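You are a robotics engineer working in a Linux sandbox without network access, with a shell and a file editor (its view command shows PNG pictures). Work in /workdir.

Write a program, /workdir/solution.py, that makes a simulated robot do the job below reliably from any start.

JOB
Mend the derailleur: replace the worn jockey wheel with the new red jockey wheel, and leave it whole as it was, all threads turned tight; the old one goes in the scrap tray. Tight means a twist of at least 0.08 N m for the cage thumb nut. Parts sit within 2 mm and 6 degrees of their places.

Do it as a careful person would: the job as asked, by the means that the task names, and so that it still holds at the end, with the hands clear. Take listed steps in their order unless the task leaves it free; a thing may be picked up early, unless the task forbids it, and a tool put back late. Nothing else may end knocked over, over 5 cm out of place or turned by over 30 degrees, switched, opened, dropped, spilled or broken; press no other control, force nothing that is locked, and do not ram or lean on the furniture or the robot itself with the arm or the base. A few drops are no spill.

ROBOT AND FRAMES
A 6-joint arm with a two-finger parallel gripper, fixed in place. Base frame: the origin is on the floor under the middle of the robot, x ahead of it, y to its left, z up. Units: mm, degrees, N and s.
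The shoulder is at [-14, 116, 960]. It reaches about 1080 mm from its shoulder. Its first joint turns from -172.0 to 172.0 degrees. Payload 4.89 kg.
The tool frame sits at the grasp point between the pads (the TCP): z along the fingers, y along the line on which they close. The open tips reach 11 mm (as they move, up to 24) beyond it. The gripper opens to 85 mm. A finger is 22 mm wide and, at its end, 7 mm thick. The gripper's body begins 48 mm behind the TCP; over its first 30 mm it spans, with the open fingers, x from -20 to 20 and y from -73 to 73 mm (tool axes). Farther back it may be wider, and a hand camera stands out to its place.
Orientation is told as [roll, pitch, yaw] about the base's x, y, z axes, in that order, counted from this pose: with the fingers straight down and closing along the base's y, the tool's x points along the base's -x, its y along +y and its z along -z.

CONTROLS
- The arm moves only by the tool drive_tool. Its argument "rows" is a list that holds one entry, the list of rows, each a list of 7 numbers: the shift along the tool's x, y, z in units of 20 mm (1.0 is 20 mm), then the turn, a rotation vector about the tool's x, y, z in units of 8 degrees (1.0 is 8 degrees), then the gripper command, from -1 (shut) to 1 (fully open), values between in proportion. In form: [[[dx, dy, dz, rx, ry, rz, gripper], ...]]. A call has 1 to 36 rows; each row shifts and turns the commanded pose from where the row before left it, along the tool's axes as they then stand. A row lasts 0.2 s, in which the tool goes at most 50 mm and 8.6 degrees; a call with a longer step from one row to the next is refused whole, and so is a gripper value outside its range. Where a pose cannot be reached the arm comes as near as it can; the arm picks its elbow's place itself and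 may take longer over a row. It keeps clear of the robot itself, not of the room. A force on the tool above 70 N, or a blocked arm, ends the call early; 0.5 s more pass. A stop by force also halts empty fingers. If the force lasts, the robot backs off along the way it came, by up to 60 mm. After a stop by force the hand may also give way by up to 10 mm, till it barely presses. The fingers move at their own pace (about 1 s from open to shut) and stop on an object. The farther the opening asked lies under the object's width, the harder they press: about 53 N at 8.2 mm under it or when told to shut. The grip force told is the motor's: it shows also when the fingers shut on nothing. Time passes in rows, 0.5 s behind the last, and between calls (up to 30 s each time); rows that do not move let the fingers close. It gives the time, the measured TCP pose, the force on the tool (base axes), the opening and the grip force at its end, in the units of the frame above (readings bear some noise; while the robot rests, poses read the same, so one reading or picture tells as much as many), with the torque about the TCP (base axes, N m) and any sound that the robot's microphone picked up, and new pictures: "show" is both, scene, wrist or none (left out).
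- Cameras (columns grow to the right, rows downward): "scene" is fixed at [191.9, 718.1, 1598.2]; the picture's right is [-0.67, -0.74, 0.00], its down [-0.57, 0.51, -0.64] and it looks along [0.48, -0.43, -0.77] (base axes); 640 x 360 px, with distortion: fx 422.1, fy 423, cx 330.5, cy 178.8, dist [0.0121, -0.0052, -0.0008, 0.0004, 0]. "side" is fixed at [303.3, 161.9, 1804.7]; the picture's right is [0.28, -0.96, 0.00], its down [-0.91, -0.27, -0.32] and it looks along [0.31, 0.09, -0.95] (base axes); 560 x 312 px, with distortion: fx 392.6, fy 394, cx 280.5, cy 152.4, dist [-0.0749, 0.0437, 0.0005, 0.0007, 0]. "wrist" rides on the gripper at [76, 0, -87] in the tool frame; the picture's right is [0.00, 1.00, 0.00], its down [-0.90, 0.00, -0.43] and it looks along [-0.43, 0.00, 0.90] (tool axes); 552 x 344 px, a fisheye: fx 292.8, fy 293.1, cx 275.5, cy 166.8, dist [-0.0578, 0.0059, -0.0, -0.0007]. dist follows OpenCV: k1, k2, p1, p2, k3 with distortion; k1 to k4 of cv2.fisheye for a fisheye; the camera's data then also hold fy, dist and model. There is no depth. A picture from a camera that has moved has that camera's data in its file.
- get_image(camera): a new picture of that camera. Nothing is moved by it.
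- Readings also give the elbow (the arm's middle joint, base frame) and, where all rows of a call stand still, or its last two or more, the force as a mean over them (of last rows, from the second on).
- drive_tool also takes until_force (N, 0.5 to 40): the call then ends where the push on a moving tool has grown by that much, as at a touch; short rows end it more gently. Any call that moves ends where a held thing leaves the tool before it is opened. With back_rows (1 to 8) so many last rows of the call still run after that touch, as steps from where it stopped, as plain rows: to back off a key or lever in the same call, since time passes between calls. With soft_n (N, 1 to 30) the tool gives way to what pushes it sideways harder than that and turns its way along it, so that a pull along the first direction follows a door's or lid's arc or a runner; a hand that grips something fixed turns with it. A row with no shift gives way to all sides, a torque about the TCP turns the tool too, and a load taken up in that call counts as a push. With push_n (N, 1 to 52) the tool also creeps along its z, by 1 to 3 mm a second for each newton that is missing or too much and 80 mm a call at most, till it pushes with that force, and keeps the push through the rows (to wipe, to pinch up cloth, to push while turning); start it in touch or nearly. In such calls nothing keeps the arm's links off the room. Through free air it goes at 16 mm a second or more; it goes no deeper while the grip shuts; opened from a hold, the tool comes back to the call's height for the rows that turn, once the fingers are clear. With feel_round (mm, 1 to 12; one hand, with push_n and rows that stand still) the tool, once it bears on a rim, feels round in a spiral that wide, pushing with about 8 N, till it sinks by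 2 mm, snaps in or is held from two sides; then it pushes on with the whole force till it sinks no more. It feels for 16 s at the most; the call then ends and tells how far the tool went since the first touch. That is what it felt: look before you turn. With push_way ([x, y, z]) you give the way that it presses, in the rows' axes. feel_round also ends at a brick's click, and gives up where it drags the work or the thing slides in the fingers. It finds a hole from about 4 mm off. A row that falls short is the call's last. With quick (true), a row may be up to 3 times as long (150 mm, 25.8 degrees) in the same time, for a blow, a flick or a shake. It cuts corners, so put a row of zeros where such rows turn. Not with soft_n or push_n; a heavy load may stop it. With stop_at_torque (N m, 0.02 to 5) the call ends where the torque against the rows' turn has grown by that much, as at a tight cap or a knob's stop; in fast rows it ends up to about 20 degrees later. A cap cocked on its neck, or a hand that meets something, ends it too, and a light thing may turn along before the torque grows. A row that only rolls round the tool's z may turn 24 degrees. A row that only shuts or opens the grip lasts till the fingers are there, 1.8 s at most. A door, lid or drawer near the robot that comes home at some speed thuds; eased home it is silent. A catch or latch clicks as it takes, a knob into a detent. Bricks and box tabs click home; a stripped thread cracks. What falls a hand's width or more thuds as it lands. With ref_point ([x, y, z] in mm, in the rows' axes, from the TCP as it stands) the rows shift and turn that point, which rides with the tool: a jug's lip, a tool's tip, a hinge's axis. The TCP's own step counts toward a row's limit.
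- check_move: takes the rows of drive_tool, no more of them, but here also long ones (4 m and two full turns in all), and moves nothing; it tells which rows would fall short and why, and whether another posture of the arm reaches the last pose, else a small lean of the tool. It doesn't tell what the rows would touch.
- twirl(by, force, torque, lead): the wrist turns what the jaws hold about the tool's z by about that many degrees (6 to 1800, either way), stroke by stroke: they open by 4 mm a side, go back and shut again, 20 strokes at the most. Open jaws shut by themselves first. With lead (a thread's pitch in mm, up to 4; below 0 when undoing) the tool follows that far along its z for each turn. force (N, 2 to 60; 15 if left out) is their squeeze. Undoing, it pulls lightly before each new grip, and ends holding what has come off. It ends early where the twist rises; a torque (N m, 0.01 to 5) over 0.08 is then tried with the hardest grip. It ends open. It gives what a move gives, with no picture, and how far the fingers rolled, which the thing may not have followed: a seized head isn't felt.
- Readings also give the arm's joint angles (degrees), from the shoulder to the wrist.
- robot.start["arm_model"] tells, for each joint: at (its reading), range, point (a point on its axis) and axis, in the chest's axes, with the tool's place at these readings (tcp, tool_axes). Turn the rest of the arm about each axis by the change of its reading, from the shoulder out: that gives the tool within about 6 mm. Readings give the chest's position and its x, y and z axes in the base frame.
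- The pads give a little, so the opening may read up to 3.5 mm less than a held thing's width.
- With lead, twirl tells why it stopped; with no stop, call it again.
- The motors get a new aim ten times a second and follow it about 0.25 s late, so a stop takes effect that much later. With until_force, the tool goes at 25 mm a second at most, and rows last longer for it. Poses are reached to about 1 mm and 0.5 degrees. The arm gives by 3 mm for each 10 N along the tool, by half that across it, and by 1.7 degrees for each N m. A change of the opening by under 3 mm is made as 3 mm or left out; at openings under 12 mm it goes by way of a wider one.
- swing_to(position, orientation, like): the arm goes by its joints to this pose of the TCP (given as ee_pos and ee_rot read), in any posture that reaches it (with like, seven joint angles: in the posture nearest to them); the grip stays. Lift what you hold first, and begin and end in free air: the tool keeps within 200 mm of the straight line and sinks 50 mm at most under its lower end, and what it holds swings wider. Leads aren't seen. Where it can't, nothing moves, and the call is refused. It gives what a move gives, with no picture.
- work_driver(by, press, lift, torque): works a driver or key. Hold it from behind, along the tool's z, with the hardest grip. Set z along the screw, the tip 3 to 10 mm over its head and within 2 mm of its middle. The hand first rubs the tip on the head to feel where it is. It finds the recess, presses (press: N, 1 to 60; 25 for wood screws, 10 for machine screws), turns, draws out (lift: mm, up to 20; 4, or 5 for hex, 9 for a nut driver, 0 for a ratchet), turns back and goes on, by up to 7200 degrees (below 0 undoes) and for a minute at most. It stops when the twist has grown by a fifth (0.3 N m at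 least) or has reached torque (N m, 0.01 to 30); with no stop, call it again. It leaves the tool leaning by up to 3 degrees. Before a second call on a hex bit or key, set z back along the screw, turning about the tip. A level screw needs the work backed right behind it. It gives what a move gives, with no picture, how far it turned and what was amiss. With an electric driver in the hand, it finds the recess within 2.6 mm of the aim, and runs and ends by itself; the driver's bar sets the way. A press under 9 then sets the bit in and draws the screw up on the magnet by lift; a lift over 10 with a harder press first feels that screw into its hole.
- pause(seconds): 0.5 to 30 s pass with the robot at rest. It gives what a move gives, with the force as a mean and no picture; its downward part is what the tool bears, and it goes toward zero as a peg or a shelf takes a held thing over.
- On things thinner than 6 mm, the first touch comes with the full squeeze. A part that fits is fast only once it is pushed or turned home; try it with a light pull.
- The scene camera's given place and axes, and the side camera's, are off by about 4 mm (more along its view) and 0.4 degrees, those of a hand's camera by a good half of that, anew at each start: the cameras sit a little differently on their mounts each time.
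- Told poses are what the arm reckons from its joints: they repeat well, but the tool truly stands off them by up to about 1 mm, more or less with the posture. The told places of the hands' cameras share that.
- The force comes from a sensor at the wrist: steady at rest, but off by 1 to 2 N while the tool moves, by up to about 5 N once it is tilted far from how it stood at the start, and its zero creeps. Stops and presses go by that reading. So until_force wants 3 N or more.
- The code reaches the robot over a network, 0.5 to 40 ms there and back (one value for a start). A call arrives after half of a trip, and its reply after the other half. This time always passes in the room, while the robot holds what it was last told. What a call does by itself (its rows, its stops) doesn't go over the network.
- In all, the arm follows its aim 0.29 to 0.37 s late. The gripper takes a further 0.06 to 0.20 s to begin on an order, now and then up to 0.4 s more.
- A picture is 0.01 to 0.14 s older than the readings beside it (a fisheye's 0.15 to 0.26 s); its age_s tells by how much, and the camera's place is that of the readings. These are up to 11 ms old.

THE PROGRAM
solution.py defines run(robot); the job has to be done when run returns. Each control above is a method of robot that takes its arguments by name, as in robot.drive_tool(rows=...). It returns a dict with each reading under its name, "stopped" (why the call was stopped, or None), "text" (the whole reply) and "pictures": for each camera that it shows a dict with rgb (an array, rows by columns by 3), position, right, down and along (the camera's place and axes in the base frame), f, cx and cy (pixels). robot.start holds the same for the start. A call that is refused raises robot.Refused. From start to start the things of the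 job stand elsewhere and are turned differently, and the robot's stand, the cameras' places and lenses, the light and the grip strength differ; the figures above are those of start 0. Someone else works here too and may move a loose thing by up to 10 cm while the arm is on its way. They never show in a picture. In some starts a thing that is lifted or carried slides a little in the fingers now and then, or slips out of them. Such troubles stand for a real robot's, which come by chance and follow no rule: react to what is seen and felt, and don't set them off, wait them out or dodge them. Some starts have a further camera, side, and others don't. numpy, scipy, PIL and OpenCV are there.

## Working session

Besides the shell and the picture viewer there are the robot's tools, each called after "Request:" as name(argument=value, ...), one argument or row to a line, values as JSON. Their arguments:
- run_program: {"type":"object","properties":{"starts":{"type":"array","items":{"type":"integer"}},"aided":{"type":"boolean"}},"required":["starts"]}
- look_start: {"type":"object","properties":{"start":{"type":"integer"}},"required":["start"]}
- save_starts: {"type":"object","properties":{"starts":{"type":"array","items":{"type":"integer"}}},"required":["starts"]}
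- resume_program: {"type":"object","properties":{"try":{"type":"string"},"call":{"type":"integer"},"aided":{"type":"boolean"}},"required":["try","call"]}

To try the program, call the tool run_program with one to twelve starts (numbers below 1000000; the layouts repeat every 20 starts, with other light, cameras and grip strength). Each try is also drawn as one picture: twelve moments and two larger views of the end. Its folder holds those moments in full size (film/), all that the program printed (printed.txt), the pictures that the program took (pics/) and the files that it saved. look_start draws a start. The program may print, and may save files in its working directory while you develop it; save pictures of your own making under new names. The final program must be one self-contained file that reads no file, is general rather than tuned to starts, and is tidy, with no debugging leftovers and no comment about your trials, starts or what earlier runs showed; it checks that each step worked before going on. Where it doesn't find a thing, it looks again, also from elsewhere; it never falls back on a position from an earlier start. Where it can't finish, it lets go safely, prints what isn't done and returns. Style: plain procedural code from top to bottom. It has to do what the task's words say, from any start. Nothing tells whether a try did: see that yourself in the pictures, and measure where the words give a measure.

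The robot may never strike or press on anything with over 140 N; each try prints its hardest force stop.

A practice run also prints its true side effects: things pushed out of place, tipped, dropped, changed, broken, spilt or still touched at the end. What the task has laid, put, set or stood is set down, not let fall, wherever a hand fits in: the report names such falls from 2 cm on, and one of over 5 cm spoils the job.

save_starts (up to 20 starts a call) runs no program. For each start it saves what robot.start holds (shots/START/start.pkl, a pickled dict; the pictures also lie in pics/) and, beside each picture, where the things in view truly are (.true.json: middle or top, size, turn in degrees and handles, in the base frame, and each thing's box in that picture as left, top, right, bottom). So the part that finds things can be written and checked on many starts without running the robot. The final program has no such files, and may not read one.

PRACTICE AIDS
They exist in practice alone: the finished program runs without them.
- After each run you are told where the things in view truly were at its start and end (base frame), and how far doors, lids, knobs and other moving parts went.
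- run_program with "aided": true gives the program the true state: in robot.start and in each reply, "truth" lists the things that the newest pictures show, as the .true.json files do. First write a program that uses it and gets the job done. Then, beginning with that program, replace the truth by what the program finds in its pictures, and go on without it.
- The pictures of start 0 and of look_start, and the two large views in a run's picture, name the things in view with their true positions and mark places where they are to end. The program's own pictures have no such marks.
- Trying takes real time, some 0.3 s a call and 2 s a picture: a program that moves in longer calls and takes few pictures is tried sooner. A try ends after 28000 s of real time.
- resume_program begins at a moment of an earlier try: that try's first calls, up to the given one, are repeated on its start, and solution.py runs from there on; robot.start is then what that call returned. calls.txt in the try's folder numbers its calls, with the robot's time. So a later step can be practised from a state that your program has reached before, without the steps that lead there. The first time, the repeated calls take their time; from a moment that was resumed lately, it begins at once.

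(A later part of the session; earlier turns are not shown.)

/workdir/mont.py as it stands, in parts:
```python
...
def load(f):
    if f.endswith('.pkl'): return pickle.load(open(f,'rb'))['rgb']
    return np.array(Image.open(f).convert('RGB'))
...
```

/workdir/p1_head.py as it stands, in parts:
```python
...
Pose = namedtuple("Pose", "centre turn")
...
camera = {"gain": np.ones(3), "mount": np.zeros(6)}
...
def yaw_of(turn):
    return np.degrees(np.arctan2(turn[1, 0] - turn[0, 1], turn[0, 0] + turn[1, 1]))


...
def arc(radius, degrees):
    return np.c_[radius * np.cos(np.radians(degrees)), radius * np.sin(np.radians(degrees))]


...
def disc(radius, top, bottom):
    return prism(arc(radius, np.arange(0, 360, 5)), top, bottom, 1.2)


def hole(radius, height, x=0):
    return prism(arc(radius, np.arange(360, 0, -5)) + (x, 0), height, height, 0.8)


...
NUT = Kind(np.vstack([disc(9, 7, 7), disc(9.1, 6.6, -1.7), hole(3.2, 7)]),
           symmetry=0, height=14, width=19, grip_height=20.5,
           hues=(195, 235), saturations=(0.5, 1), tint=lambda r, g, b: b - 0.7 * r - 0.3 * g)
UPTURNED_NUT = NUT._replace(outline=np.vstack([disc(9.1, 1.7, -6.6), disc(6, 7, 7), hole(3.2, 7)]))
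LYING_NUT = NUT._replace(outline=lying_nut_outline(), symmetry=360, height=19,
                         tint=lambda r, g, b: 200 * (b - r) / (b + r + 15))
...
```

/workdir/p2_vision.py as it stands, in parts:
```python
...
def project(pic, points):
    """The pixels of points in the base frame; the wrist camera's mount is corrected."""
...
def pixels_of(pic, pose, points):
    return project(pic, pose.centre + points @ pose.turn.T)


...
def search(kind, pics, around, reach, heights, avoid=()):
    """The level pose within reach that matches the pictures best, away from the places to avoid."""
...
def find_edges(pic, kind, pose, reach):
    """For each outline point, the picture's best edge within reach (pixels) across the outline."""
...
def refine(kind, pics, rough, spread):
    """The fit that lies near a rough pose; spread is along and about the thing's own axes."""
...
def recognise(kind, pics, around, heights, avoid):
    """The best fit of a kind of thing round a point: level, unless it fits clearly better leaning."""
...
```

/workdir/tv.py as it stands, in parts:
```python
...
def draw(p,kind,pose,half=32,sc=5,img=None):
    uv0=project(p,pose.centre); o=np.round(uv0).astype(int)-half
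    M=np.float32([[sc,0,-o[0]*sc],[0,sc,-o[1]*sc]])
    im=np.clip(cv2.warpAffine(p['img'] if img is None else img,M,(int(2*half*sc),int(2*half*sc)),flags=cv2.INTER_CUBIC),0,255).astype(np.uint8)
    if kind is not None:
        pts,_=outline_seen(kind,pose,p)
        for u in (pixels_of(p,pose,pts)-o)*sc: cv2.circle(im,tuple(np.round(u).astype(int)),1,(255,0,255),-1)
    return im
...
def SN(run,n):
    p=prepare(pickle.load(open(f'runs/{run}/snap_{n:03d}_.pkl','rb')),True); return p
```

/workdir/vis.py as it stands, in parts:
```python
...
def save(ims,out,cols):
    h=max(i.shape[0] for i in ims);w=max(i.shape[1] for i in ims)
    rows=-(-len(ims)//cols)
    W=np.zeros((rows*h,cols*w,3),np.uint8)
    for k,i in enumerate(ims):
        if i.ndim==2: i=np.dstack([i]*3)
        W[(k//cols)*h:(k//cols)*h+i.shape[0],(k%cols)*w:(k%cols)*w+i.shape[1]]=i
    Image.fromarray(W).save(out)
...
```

```bash
cd /workdir && for s in 11 14 16 17; do echo == $s; grep "twirl\|TROUBLE\|left the tool\|HELD thumb\|LOWER\|feel_round\|FEEL" runs/012_start$s/log.txt | sed "s/{'by': //; s/'force': //; s/'lead': //; s/'torque': //; s/fingers rolled/rolled/; s/the twist at the wrist rose to the torque asked for/TIGHT/" | grep -v -- "-1800" | cut -c1-190 | tail -n +7; done
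```

```text
== 11
  LOWER left 2.5
  FEEL 816.08 diff -0.30
  FEEL 816.18 diff -0.20
TROUBLE the thumb nut is not in the fingers
  HELD thumb nut (0.5 -0.4 -19.6)(0.0 -0.0 -0.0) world (630.7 261.7 847.9)(0.0 -0.0 -0.0) TRUE (630 263 849) y-144.0 t2
  LOWER left -1.1
      #253 twirl 1800, 20, 0.8, 0.15} t 835.3 (630.0 262.2 847.7) (-0.3 -0.2 -139.6) F (-0.1 -0.3 -0.1) Tz 0.01 gap 28.3 0.0 rolled: 1040.0 | strokes: 7
      #255 twirl 1800, 20, 0.8, 0.15} t 904.1 (629.6 262.6 846.1) (0.6 -0.2 -139.7) F (0.0 -0.7 -0.3) Tz 0.02 gap 27.6 0.1 rolled: 1040.0 | strokes: 7
      #257 twirl 1800, 20, 0.8, 0.15} t 923.1 (630.0 262.1 845.7) (0.0 -0.1 -79.7) F (0.1 -0.6 -0.5) Tz 0.01 gap 26.8 0.1 rolled: 77.0 | strokes: 3 | stopped: TIGHT
  FEEL 830.28 diff -0.10
  HELD thumb nut (0.1 -0.4 -20.4)(-0.0 -0.0 0.1) world (630.1 335.0 848.2)(-0.0 -0.0 -0.0) TRUE (629 336 849) y-113.0 t0
  LOWER left 4.6
      #290 twirl 1800, 20, 0.8, 0.15} t 1033.9 (629.6 336.4 843.7) (0.0 -0.8 -129.9) F (-0.4 -0.8 -0.1) Tz 0.04 gap 26.5 0.0 rolled: 1030.0 | strokes: 7
      #292 twirl 1800, 20, 0.8, 0.15} t 1101.3 (629.6 336.6 844.6) (0.4 -0.9 -129.5) F (-0.1 -0.7 -0.4) Tz 0.03 gap 27.6 0.0 rolled: 1030.0 | strokes: 7
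      #294 twirl 1800, 20, 0.8, 0.15} t 1120.8 (629.5 336.5 844.2) (0.1 0.0 -95.9) F (-0.3 -0.7 -0.2) Tz 0.05 gap 28.1 0.1 rolled: 81.0 | strokes: 3 | stopped: TIGHT
  FEEL 830.18 diff -0.20
== 14
  LOWER left 1.1
  LOWER left 21.8
  LOWER left 0.5
  FEEL 816.38 diff -0.50
  FEEL 816.28 diff -0.60
  LOWER left -1.4
  HELD thumb nut (0.4 0.3 -20.7)(-0.2 0.1 -0.3) world (680.3 262.6 848.0)(-0.3 0.1 -0.0) TRUE (680 262 849) y158.0 t0
  LOWER left -0.1
      #291 twirl 1800, 20, 0.8, 0.15} t 929.5 (679.5 263.1 848.0) (0.2 -0.7 -139.8) F (-0.6 0.7 -0.1) Tz 0.01 gap 26.4 0.1 rolled: 1040.0 | strokes: 7
      #293 twirl 1800, 20, 0.8, 0.15} t 999.4 (679.4 263.0 845.7) (0.4 -0.4 -140.0) F (-0.1 0.5 0.1) Tz -0.01 gap 26.4 0.1 rolled: 1040.0 | strokes: 7
      #295 twirl 1800, 20, 0.8, 0.15} t 1019.3 (679.6 263.2 845.4) (-0.1 -0.1 -93.0) F (0.1 0.7 0.1) Tz 0.01 gap 26.8 0.0 rolled: 76.0 | strokes: 3 | stopped: TIGHT
  FEEL 830.68 diff -0.20
TROUBLE the thumb nut is not in the fingers
  HELD thumb nut (-0.1 0.2 -19.9)(-0.1 -0.2 0.0) world (680.2 336.8 848.5)(-0.2 -0.3 0.0) TRUE (680 336 849) y-114.0 t0
  LOWER left -0.1
      #343 twirl 1800, 20, 0.8, 0.15} t 1154.8 (679.7 337.3 847.5) (0.6 0.0 -130.0) F (0.3 0.5 0.2) Tz -0.02 gap 26.4 0.1 rolled: 1030.0 | strokes: 7
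      #345 twirl 1800, 20, 0.8, 0.15} t 1224.2 (679.6 337.1 845.1) (0.2 -0.5 -130.2) F (0.7 0.3 -0.2) Tz -0.02 gap 26.4 0.0 rolled: 1030.0 | strokes: 7
      #347 twirl 1800, 20, 0.8, 0.15} t 1244.2 (679.6 336.8 844.7) (0.0 -0.1 -94.0) F (0.3 0.2 0.2) Tz -0.03 gap 26.4 0.1 rolled: 79.0 | strokes: 3 | stopped: TIGHT
  FEEL 830.78 diff -0.10
== 16
  LOWER left 2.0
  FEEL 816.68 diff -0.30
  FEEL 816.68 diff -0.30
      #214 drive  t 700.4 (663.4 314.1 869.5) (0.1 0.2 0.0) F (-0.6 -1.1 -0.7) Tz -0.02 gap 10.9 0.1 stopped in row 4: the held thing left the tool; the commanded pose is now the measured on
TROUBLE the thumb nut is not in the fingers
TROUBLE something is in the fingers' way to the thumb nut
TROUBLE something is in the fingers' way to the thumb nut
TROUBLE something is in the fingers' way to the thumb nut
TROUBLE something is in the fingers' way to the thumb nut
TROUBLE something is in the fingers' way to the thumb nut
== 17
  LOWER left 2.6
  FEEL 816.38 diff -0.40
  FEEL 816.48 diff -0.30
  HELD thumb nut (0.3 -0.1 -20.1)(-0.0 -0.1 0.0) world (630.4 262.2 848.3)(-0.1 -0.2 0.1) TRUE (630 263 849) y-132.0 t0
  LOWER left 0.1
      #225 twirl 1800, 20, 0.8, 0.15} t 788.2 (630.0 263.0 848.4) (0.8 -0.1 -140.1) F (-0.1 0.2 -0.4) Tz -0.01 gap 28.9 0.1 rolled: 1040.0 | strokes: 7
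      #227 twirl 1800, 20, 0.8, 0.15} t 858.1 (630.3 262.7 846.9) (-0.3 0.2 -140.1) F (0.0 -0.3 -0.3) Tz -0.01 gap 28.9 0.1 rolled: 1040.0 | strokes: 7
      #229 twirl 1800, 20, 0.8, 0.15} t 877.6 (629.9 262.6 844.6) (0.0 0.0 -102.0) F (0.2 0.0 0.1) Tz -0.01 gap 28.3 0.1 rolled: 91.0 | strokes: 3 | stopped: TIGHT
  FEEL 830.78 diff 0.00
  HELD thumb nut (0.8 -0.4 -20.6)(0.0 -0.3 -0.1) world (631.2 335.4 848.1)(0.1 -0.5 -0.0) TRUE (631 336 848) y-112.0 t1
  LOWER left 0.0
      #261 twirl 1800, 20, 0.8, 0.15} t 987.5 (630.1 337.0 848.0) (-0.2 -0.1 -130.0) F (0.1 -0.2 -0.2) Tz 0.0 gap 26.4 0.1 rolled: 1030.0 | strokes: 7
      #263 twirl 1800, 20, 0.8, 0.15} t 1056.0 (630.3 337.0 846.3) (-0.5 0.7 -130.8) F (0.1 -0.3 -0.1) Tz -0.01 gap 27.6 0.0 rolled: 1030.0 | strokes: 7
      #265 twirl 1800, 20, 0.8, 0.15} t 1075.3 (630.1 336.9 846.2) (0.0 -0.1 -92.6) F (0.3 -0.3 0.3) Tz -0.01 gap 26.8 0.0 rolled: 81.0 | strokes: 3 | stopped: TIGHT
  FEEL 831.08 diff 0.30
```

```bash
cd /workdir && sed -n '/#214 /,$p' runs/012_start16/log.txt | grep -v "refine\|pic \|until_force\|  #" | cut -c1-150 | head -40; grep "until_force': 3" runs/012_start16/log.txt | tail -5 | cut -c1-120; for s in 11 14; do grep -B3 -A1 "TROUBLE" runs/012_start$s/log.txt | cut -c1-170; done; cat mont.py; ls runs/012_start16/film | tail -3
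```

```text
TROUBLE the thumb nut is not in the fingers
STEP fit_nut call 215 t 702.9
    recog nut (609.5 345.2 753.1)(0.0 0.0 0.0) sup 0.87 col 1.00
    recog nut (609.8 345.8 754.9)(0.0 -0.0 0.0) sup 0.80 col 1.00
  LOCATE thumb nut (609.8 345.8 754.9)(0.0 -0.0 0.0) TRUE (610 346 759) y56.0 t180
TROUBLE something is in the fingers' way to the thumb nut
STEP fit_nut call 229 t 720.3
    recog nut (609.6 345.6 755.0)(0.0 -0.0 0.0) sup 0.79 col 1.00
  LOCATE thumb nut (609.6 345.6 755.0)(0.0 -0.0 0.0) TRUE (610 346 759) y56.0 t180
TROUBLE something is in the fingers' way to the thumb nut
STEP fit_nut call 239 t 734.8
    recog nut (609.8 345.6 755.0)(0.0 -0.0 0.0) sup 0.78 col 1.00
  LOCATE thumb nut (609.8 345.6 755.0)(0.0 -0.0 0.0) TRUE (610 346 759) y56.0 t180
TROUBLE something is in the fingers' way to the thumb nut
STEP fit_nut call 249 t 749.5
    recog nut (610.5 345.7 753.6)(0.0 -0.0 0.0) sup 0.79 col 1.00
  LOCATE thumb nut (610.5 345.7 753.6)(0.0 -0.0 0.0) TRUE (610 346 759) y56.0 t180
TROUBLE something is in the fingers' way to the thumb nut
STEP fit_nut call 259 t 764.7
    recog nut (609.3 345.5 754.5)(0.0 -0.0 0.0) sup 0.78 col 1.00
  LOCATE thumb nut (609.3 345.5 754.5)(0.0 -0.0 0.0) TRUE (610 346 759) y56.0 t180
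TROUBLE something is in the fingers' way to the thumb nut
END 782.5
      #227 drive {'until_force': 3} t 716.9 (610.4 346.4 789.5) (-0.2 -0.2 14.9) F (-0.5 -0.9 0.0) Tz 0.0 gap 31.2 0.1 s
      #237 drive {'until_force': 3} t 731.4 (609.9 345.7 789.5) (-0.1 -0.1 -15.0) F (-0.3 -0.8 -0.6) Tz 0.01 gap 31.2 0.
      #247 drive {'until_force': 3} t 746.1 (610.6 345.7 789.6) (0.2 -0.1 44.8) F (-0.6 -0.8 0.0) Tz 0.01 gap 30.8 0.0 s
      #257 drive {'until_force': 3} t 761.3 (610.9 345.7 789.2) (0.2 0.0 -44.8) F (-0.4 -1.1 0.5) Tz 0.0 gap 30.8 0.1 st
      #267 drive {'until_force': 3} t 777.5 (609.5 345.5 789.3) (-0.3 0.2 75.1) F (-0.2 -0.6 -0.7) Tz 0.0 gap 31.2 0.0 s
      #222 drive {'until_force': 3} t 727.2 (514.7 260.2 778.3) (0.0 0.1 0.0) F (0.0 -0.1 0.0) Tz 0.02 gap 31.2 0.0 
      #223 drive  t 728.4 (514.7 260.2 778.3) (0.0 0.1 0.0) F (0.0 -0.2 -0.1) Tz 0.01 gap 12.5 0.0 
      #224 pause {'seconds': 2} t 731.0 (514.7 260.2 778.3) (0.0 0.1 0.0) F (0.1 -0.2 -0.1) Tz 0.02 gap 12.5 0.1 
TROUBLE the thumb nut is not in the fingers
      #225 drive {'until_force': 12} t 733.0 (514.6 260.3 804.4) (0.0 0.0 0.0) F (0.2 -0.1 -0.4) Tz 0.04 gap 12.5 0.0 
      #47 drive  t 251.8 (679.2 263.5 868.5) (0.2 -0.4 159.7) F (0.6 -0.1 -0.1) Tz 0.0 gap 18.8 50.7 
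      #48 drive  t 254.5 (618.8 263.9 869.1) (0.2 -0.3 74.8) F (0.8 -0.1 -0.3) Tz 0.01 gap 11.6 0.1 stopped in row 11: the held thing left the tool; the commanded pose is
      #49 pause {'seconds': 2} t 257.1 (619.0 263.8 869.2) (0.3 -0.3 74.9) F (0.8 -0.2 -0.1) Tz 0.0 gap 11.6 0.1 
TROUBLE the thumb nut is not in the fingers
STEP park_nut call 49 t 257.1
--
      #312 drive {'until_force': 3} t 1048.0 (564.7 336.0 779.4) (0.1 0.1 0.1) F (0.3 0.0 0.0) Tz 0.0 gap 31.6 0.0 
      #313 drive  t 1049.3 (564.7 336.0 779.5) (0.1 0.1 0.1) F (0.2 0.1 0.2) Tz 0.01 gap 12.4 0.0 
      #314 pause {'seconds': 2} t 1051.8 (564.7 336.0 779.4) (0.1 0.1 0.1) F (0.3 0.1 0.2) Tz 0.01 gap 12.4 0.0 
TROUBLE the thumb nut is not in the fingers
      #315 drive {'until_force': 12} t 1053.9 (565.1 336.5 805.1) (0.1 0.1 0.1) F (0.2 0.4 0.0) Tz -0.01 gap 12.4 0.2 
import sys,pickle,numpy as np,cv2
from PIL import Image
def load(f):
    if f.endswith('.pkl'): return pickle.load(open(f,'rb'))['rgb']
    return np.array(Image.open(f).convert('RGB'))
out,cols,sc=sys.argv[1],int(sys.argv[2]),float(sys.argv[3])
ims=[load(f) for f in sys.argv[4:]]
ims=[cv2.resize(i,None,fx=sc,fy=sc,interpolation=cv2.INTER_CUBIC) for i in ims]
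h=max(i.shape[0] for i in ims);w=max(i.shape[1] for i in ims)
rows=-(-len(ims)//cols)
W=np.zeros((rows*h,cols*w,3),np.uint8)
for k,i in enumerate(ims): W[(k//cols)*h:(k//cols)*h+i.shape[0],(k%cols)*w:(k%cols)*w+i.shape[1]]=i
Image.fromarray(W).save(out)
09_621s.png
10_730s.png
11_782s.png
```

```bash
cd /workdir && for s in 11 14; do grep "LOCATE thumb\|TROUBLE\|STEP fit_nut\|STEP park" runs/012_start$s/log.txt | cut -c1-170; done; sed -n '/#214 /,/#222/p' runs/012_start16/log.txt | grep "pic \|refine"; cat > t13.py <<'E'
exec(open('tv.py').read())
R='012_start16'
import re
ims=[]
for n in sys.argv[1:]:
    p=SN(R,int(n)); camera['mount']=p['mount']
    ims.append(draw(p,None,Pose(np.array([610,346,759.]),np.eye(3)),32,5))
vis.save(ims,'v/a.png',4)
E
```

```text
STEP park_nut call 24 t 38.8
  LOCATE thumb nut (629.7 261.9 824.0)(0.0 -0.0 0.0) TRUE (630 263 824) y-90.0 t0
STEP park_nut call 53 t 266.6
  LOCATE thumb nut (630.3 335.3 823.2)(-0.0 -0.0 0.0) TRUE (630 337 824) y-90.0 t0
STEP fit_nut call 214 t 712.0
  LOCATE thumb nut (514.9 260.0 758.1)(0.0 -0.0 -0.0) TRUE (515 261 759) y-132.0 t0
TROUBLE the thumb nut is not in the fingers
STEP fit_nut call 226 t 734.7
  LOCATE thumb nut (496.5 209.1 757.8)(0.0 -0.0 0.0) TRUE (496 210 759) y-143.0 t0
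STEP fit_nut call 266 t 937.1
  LOCATE thumb nut (514.9 334.7 758.0)(0.0 -0.0 -0.0) TRUE (515 336 759) y-112.0 t0
STEP park_nut call 24 t 37.7
  LOCATE thumb nut (679.8 263.0 823.7)(0.0 0.0 0.0) TRUE (680 263 824) y-90.0 t0
TROUBLE the thumb nut is not in the fingers
STEP park_nut call 49 t 257.1
  LOCATE thumb nut (590.6 214.7 762.0)(0.0 0.0 -173.8) TRUE (590 215 761) y95.0 t90
STEP park_nut call 76 t 307.1
  LOCATE thumb nut (679.5 336.9 824.6)(0.0 0.0 0.0) TRUE (680 337 824) y-90.0 t0
STEP fit_nut call 224 t 737.0
  LOCATE thumb nut (565.2 263.0 760.1)(-0.0 -0.0 -91.7) TRUE (565 263 761) y180.0 t90
STEP park_nut call 228 t 741.8
  LOCATE thumb nut (565.1 262.7 760.4)(-0.0 0.0 -91.4) TRUE (565 263 761) y180.0 t90
  LOCATE thumb nut (564.4 217.2 761.3)(-0.0 0.0 -91.0) TRUE (565 217 761) y180.0 t90
  LOCATE thumb nut (563.6 213.0 758.6)(0.0 -0.0 0.0) TRUE (564 213 759) y157.0 t0
STEP fit_nut call 304 t 1033.9
  LOCATE thumb nut (564.8 336.4 758.2)(0.0 -0.0 0.0) TRUE (565 336 759) y-113.0 t0
TROUBLE the thumb nut is not in the fingers
STEP fit_nut call 316 t 1055.6
  LOCATE thumb nut (575.3 407.8 758.7)(0.0 -0.0 0.0) TRUE (576 408 759) y-106.0 t0
      #217 pic 46
      #219 pic 47
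      refine nut (609.5 345.2 753.1)(0.0 0.0 0.0) sup 0.87
      #221 pic 48
```

```bash
cd /workdir && cat > t13.py <<'E'
exec(open('tv.py').read())
R='012_start16'
ims=[]
for n in (48,49,50,51):
    p=SN(R,int(n)); camera['mount']=p['mount']
    ims.append(draw(p,None,Pose(np.array([610,346,759.]),np.eye(3)),32,5))
R='012_start13'
for n in (15,16):
    p=SN(R,int(n)); camera['mount']=p['mount']
    ims.append(draw(p,None,Pose(np.array([564,313,759.]),np.eye(3)),32,5))
R='012_start14'
import re
L=open(f'runs/{R}/log.txt').read()
i=L.index('LOCATE thumb nut (565.2 263.0'); ns=re.findall(r'pic (\d+)',L[:i])[-2:]
for n in ns:
    p=SN(R,int(n)); camera['mount']=p['mount']
    ims.append(draw(p,None,Pose(np.array([565,263,761.]),np.eye(3)),32,5))
vis.save(ims,'v/a.png',4)
E
python3 t13.py; ls runs/012_start16
```

```text
calls.txt
film
film.png
log.txt
pics
printed.txt
snap_001_.pkl
snap_002_.pkl
snap_003_.pkl
snap_004_.pkl
snap_005_.pkl
snap_006_.pkl
snap_007_.pkl
snap_008_.pkl
snap_009_.pkl
snap_010_.pkl
snap_011_.pkl
snap_012_.pkl
snap_013_.pkl
snap_014_.pkl
snap_015_.pkl
snap_016_.pkl
snap_017_.pkl
snap_018_.pkl
snap_019_.pkl
snap_020_.pkl
snap_021_.pkl
snap_022_.pkl
snap_023_.pkl
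snap_024_.pkl
snap_025_.pkl
snap_026_.pkl
snap_027_.pkl
snap_028_.pkl
snap_029_.pkl
snap_030_.pkl
snap_031_.pkl
snap_032_.pkl
snap_033_.pkl
snap_034_.pkl
snap_035_.pkl
snap_036_.pkl
snap_037_.pkl
snap_038_.pkl
snap_039_.pkl
snap_040_.pkl
snap_041_.pkl
snap_042_.pkl
snap_043_.pkl
snap_044_.pkl
snap_045_.pkl
snap_046_.pkl
snap_047_.pkl
snap_048_.pkl
snap_049_.pkl
snap_050_.pkl
snap_051_.pkl
snap_052_.pkl
snap_053_.pkl
snap_054_.pkl
snap_055_.pkl
snap_056_.pkl
snap_057_.pkl
solution.py
```

View /workdir/v/a.png

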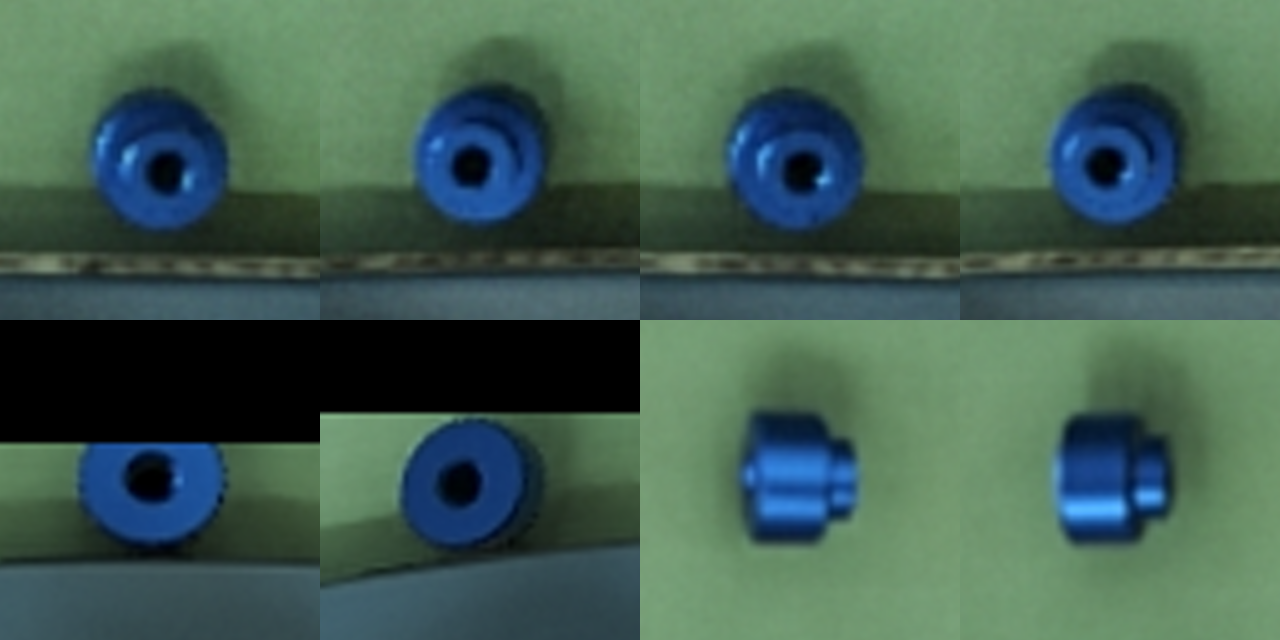

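```bash
cd /workdir && cat > t14.py <<'E'
exec(open('tv.py').read())
R='012_start9'
import re
L=open(f'runs/{R}/log.txt').read()
ims=[]
i=L.index('LOCATE worn'); a=[int(x) for x in re.findall(r'pic (\d+)',L[:i])[-2:]]
for n in [5,6,7]+a+[a[0]-1]:
    p=SN(R,int(n)); camera['mount']=p['mount']; print(n,p['ee'][0],yaw_of(p['ee'][1]))
    ims.append(draw(p,None,Pose(np.array([630,350,785.]),np.eye(3)),130,2))
vis.save(ims,'v/a.png',3)
E
python3 t14.py; python3 - <<'E'
from PIL import Image
im=Image.open('/workdir/runs/012_start9/film.png'); print(im.size)
E
```

```text
5 [630.3 348.5 884.3] -90.19973819994763
6 [649.9 348.  883.7] -0.10034906655927596
7 [630.2 348.6 883.7] 89.99965093344072
26 [659.8 277.  869.3] -0.1
27 [659.8 347.1 868.3] -0.1
25 [662.9 161.6 869.2] -0.1
(1280, 1000)
```

View /workdir/v/a.png

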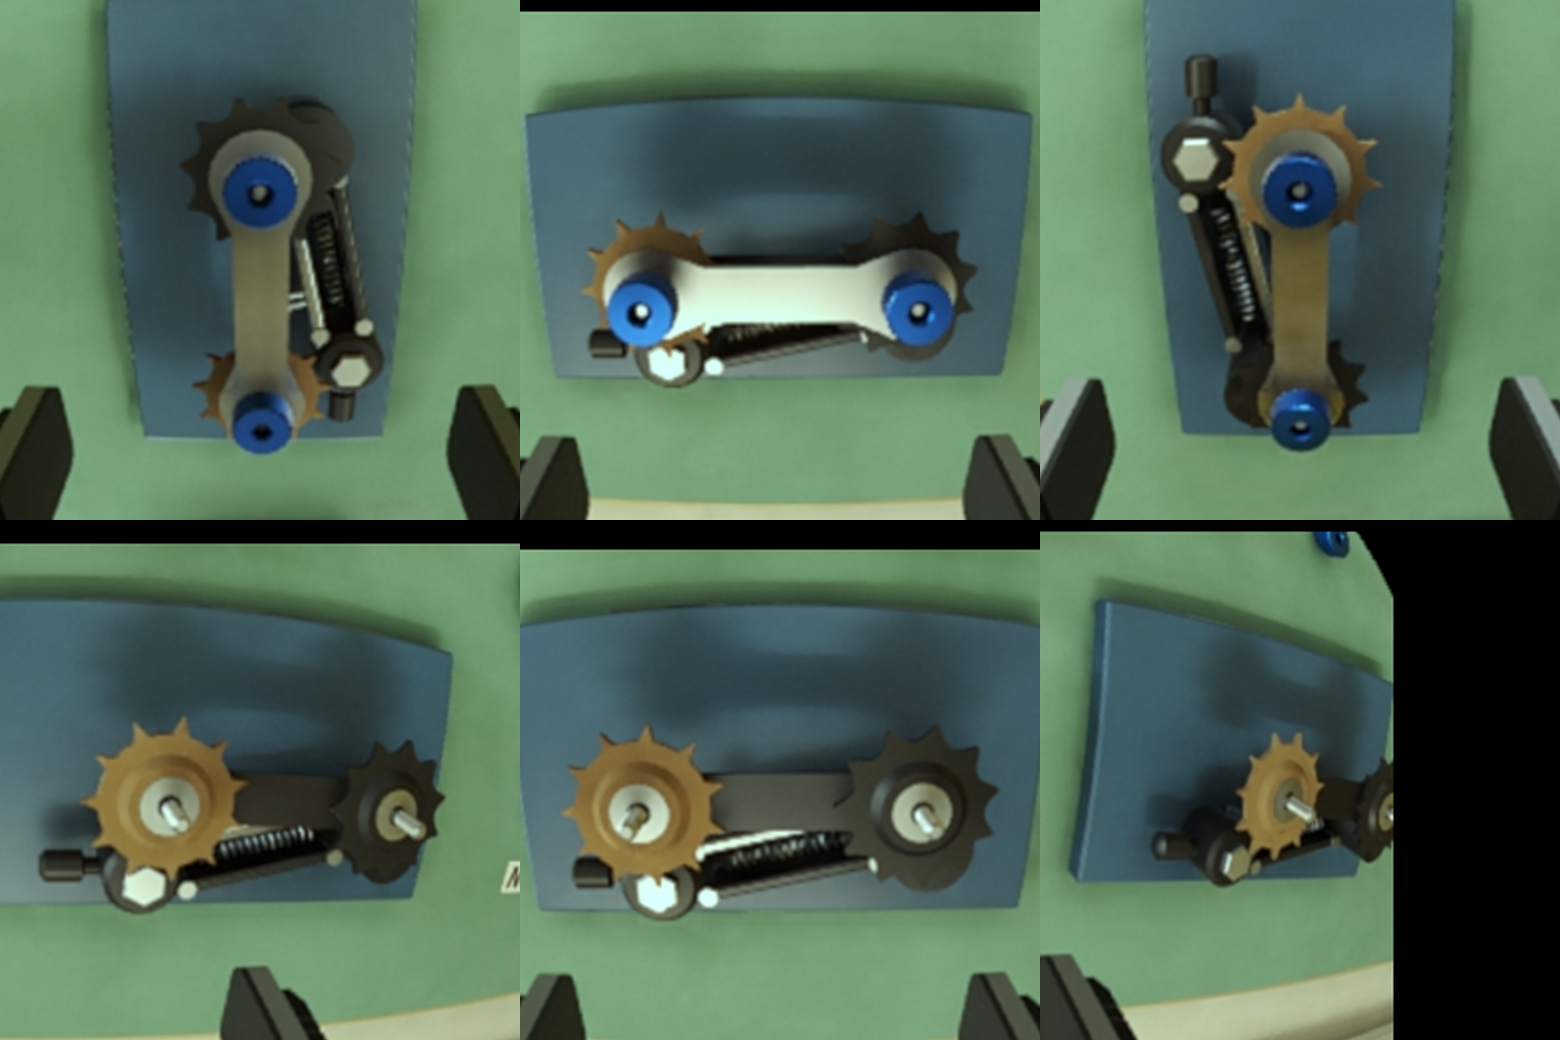

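```bash
cd /workdir
cat > t15.py <<'E'
exec(open('tv.py').read())
import re
UP2=NUT._replace(outline=np.vstack([disc(9,2,2),disc(9.1,1.7,-6.6),hole(3.2,7)]))
A=NUT._replace(outline=np.vstack([disc(9.1,6.6,-1.7),hole(3.2,7)]))
B=NUT._replace(outline=np.vstack([disc(9.1,1.7,-6.6),hole(3.2,7)]))
def bore(kind,ps,pose):
    K=kind._replace(outline=hole(3.2,7)); m=[]
    for p in ps:
        pts,px,ac=find_edges(p,K,pose,4); m.append(((pixels_of(p,pose,pts)-px)*ac).sum(1))
    m=np.concatenate(m); return np.sqrt(np.mean(np.minimum(m*m,4)))
for R in sorted(glob.glob('runs/012_*')):
    L=open(R+'/log.txt').read(); R=R[5:]; k=0
    for m in re.finditer(r'LOCATE thumb nut .*TRUE \((\d+) (\d+) (\d+)\) y\S+ t(\d+)',L):
        c=np.array(m.groups()[:3],float)
        if c[2]>800 : continue
        k+=1
        if k>3: continue
        ns=re.findall(r'pic (\d+)',L[:m.start()])[-2:]
        ps=[SN(R,int(n)) for n in ns]; camera['mount']=ps[0]['mount']
        out=[]
        for K in (NUT,UPTURNED_NUT,UP2,A,B,LYING_NUT):
            f=recognise(K,ps,c,759+np.arange(-12,30,6),[]) if K is LYING_NUT else refine(K,ps,search(K,ps,c,20,759+np.arange(-12,30,6)),[4,4,4,.01,.01,1])
            out.append(f"{f.support:.2f}/{f.pose.centre[2]-c[2]:+.1f}/{bore(K,ps,f.pose):.2f}")
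        print(R[4:],'t'+m.group(4),*out)
E
python3 t15.py
```

```text
start11 t0 0.87/-0.9/0.81 0.47/+4.4/1.50 0.78/+4.0/1.41 0.82/-0.7/0.80 0.66/+4.0/1.42 0.65/+4.4/1.27
start11 t0 0.83/-1.2/0.87 0.46/+3.6/1.44 0.77/+3.6/1.40 0.80/-1.1/0.90 0.66/+3.5/1.39 0.64/+3.8/1.01
start11 t0 0.82/-1.1/0.95 0.50/+4.2/1.45 0.76/+3.8/1.37 0.77/-0.7/0.95 0.67/+3.7/1.37 0.60/+3.9/1.46
start12 t0 0.82/-0.7/0.62 0.38/+4.5/1.39 0.73/+4.1/1.36 0.71/-0.4/0.59 0.58/+4.0/1.27 0.64/+5.6/1.62
start12 t0 0.83/-0.7/0.66 0.42/+4.9/1.51 0.73/+4.1/1.37 0.75/-0.4/0.68 0.59/+4.1/1.35 0.62/+5.0/1.64
start13 t0 0.84/-0.1/0.52 0.38/+5.1/1.65 0.71/+4.8/1.61 0.76/-0.2/0.55 0.55/+4.8/1.59 0.63/+6.2/1.59
start13 t0 0.84/-0.9/0.51 0.38/+4.1/1.51 0.73/+3.9/1.47 0.73/-0.9/0.56 0.56/+4.0/1.43 0.62/+4.0/1.38
start13 t0 0.85/-0.9/0.54 0.39/+4.2/1.51 0.74/+3.9/1.41 0.74/-0.8/0.57 0.55/+3.9/1.38 0.65/+5.0/1.57
start14 t90 0.52/-4.7/1.62 0.41/-6.5/1.40 0.50/+0.1/1.60 0.40/-4.2/1.47 0.42/+0.8/1.18 0.74/+0.8/1.22
start14 t90 0.47/-7.9/0.85 0.40/-0.0/1.59 0.40/-3.7/1.29 0.47/-7.8/0.85 0.32/-4.2/1.26 0.82/-0.6/1.46
start14 t90 0.44/-7.7/1.10 0.39/-2.8/1.69 0.40/-3.3/1.32 0.40/-7.8/0.92 0.33/-3.3/1.24 0.74/-0.4/1.43
start16 t0 0.86/+0.2/0.61 0.43/+5.4/1.41 0.74/+5.0/1.33 0.75/+0.3/0.61 0.60/+5.0/1.32 0.61/+5.1/1.43
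start16 t180 0.79/-4.0/1.31 0.65/+1.3/1.10 0.82/+0.7/0.99 0.79/-3.4/1.10 0.76/+0.7/1.05 0.63/+1.1/1.93
start16 t180 0.79/-4.2/1.37 0.62/+1.5/1.20 0.81/+0.5/1.06 0.74/-3.4/1.21 0.74/+0.6/1.12 0.62/+0.9/1.49
start17 t0 0.80/-0.3/0.88 0.46/+5.9/1.63 0.73/+4.7/1.54 0.73/-0.1/0.98 0.57/+4.5/1.54 0.69/+4.1/1.11
start17 t0 0.81/-0.2/0.91 0.45/+5.4/1.58 0.73/+4.5/1.45 0.74/-0.4/0.94 0.58/+4.8/1.48 0.67/+4.3/1.02
start18 t0 0.82/-1.9/0.97 0.44/+3.6/1.46 0.76/+2.8/1.37 0.74/-1.6/1.01 0.67/+2.9/1.38 0.66/+1.2/1.83
start18 t0 0.78/-0.4/1.11 0.42/+5.5/1.60 0.74/+4.3/1.39 0.70/-0.0/1.14 0.65/+4.1/1.42 0.61/+4.2/1.77
start9 t0 0.84/-1.9/0.65 0.44/+3.5/1.44 0.75/+3.0/1.37 0.76/-1.6/0.66 0.64/+2.9/1.35 0.62/+2.6/1.50
start9 t0 0.82/+0.2/0.76 0.44/+5.4/1.48 0.74/+4.9/1.35 0.74/+0.2/0.83 0.58/+4.8/1.31 0.62/+5.7/1.80
```

```bash
cd /workdir && cat > t16.py <<'E'
exec(open('tv.py').read())
R='012_start9'
C=np.array([630,350,824.])
B=[(0,37,-14,0,0,4,23.5),(0,0,-19.5,0,37,1.5,12),(36,-42,-42,0,0,17,12),(18,40,-34,0,0,12,13),(27,0,-36,3,30,8,8),(36,-68,-45,0,8,5,5)]
ims=[]
for n in [5,7,25,26,27,3]:
    p=SN(R,int(n)); camera['mount']=p['mount'] if n>7 else SN(R,20)['mount']
    P=Pose(np.array([640,350,785.]),np.eye(3)); half=130 if n!=3 else 65; sc=260/half
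    im=draw(p,None,P,half,sc,img=np.clip(p['img']*1.6,0,255)); o=np.round(project(p,P.centre)).astype(int)-half
    for k,(x,y,z,a,b,c,r) in enumerate(B):
        for s in (-1,1):
            q=arc(r,np.arange(0,360,10)); q=q+np.sign(q)*[a,b]
            u=(project(p,C+[x,y,z]+np.c_[q,np.full(len(q),s*c)])-o)*sc
            cv2.polylines(im,[np.round(u).astype(np.int32)],True,(255,0,255) if s>0 else (0,255,255),1)
    ims.append(im)
vis.save(ims,'v/a.png',3)
E
python3 t16.py; grep -m2 "joints allow" runs/012_start9/calls.txt runs/012_start9/printed.txt; python3 - <<'E'
import pickle
s=pickle.load(open('/workdir/shots/0/start.pkl','rb')); print([j['range'] for j in s['arm_model']['joints']] if 'joints' in s['arm_model'] else s['arm_model'])
E
```

```text
{'at': [32.64, -15.53, 0.0, 114.55, 99.03, 89.96, 32.52], 'range': [[-170.0, 170.0], [-95.0, 112.0], [0.0, 0.0], [2.0, 164.0], [-66.0, 273.0], [-170.0, 170.0], [-175.0, 175.0]], 'point': [[60.0, 0.0, 0.0], [-14.4, 116.2, 0.0], [-14.4, 116.2, 0.0], [-39.6, -55.5, 409.5], [286.4, 153.3, 348.1], [217.9, 260.3, 348.1], [302.1, 314.3, 248.1]], 'axis': [[0.0, 0.0, 1.0], [-0.5393, 0.8421, 0.0], [0.0, 0.0, 0.0], [-0.5393, 0.8421, 0.0], [0.5393, -0.8421, 0.0], [-0.8421, -0.5393, -0.0003], [-0.0001, 0.0008, -1.0]], 'slides': [False, False, False, False, False, False, False], 'tcp': [302.1, 314.4, 106.0], 'tool_axes': [[-1.0, -0.0021, 0.0001], [-0.0021, 1.0, 0.0008], [-0.0001, 0.0008, -1.0]]}
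```

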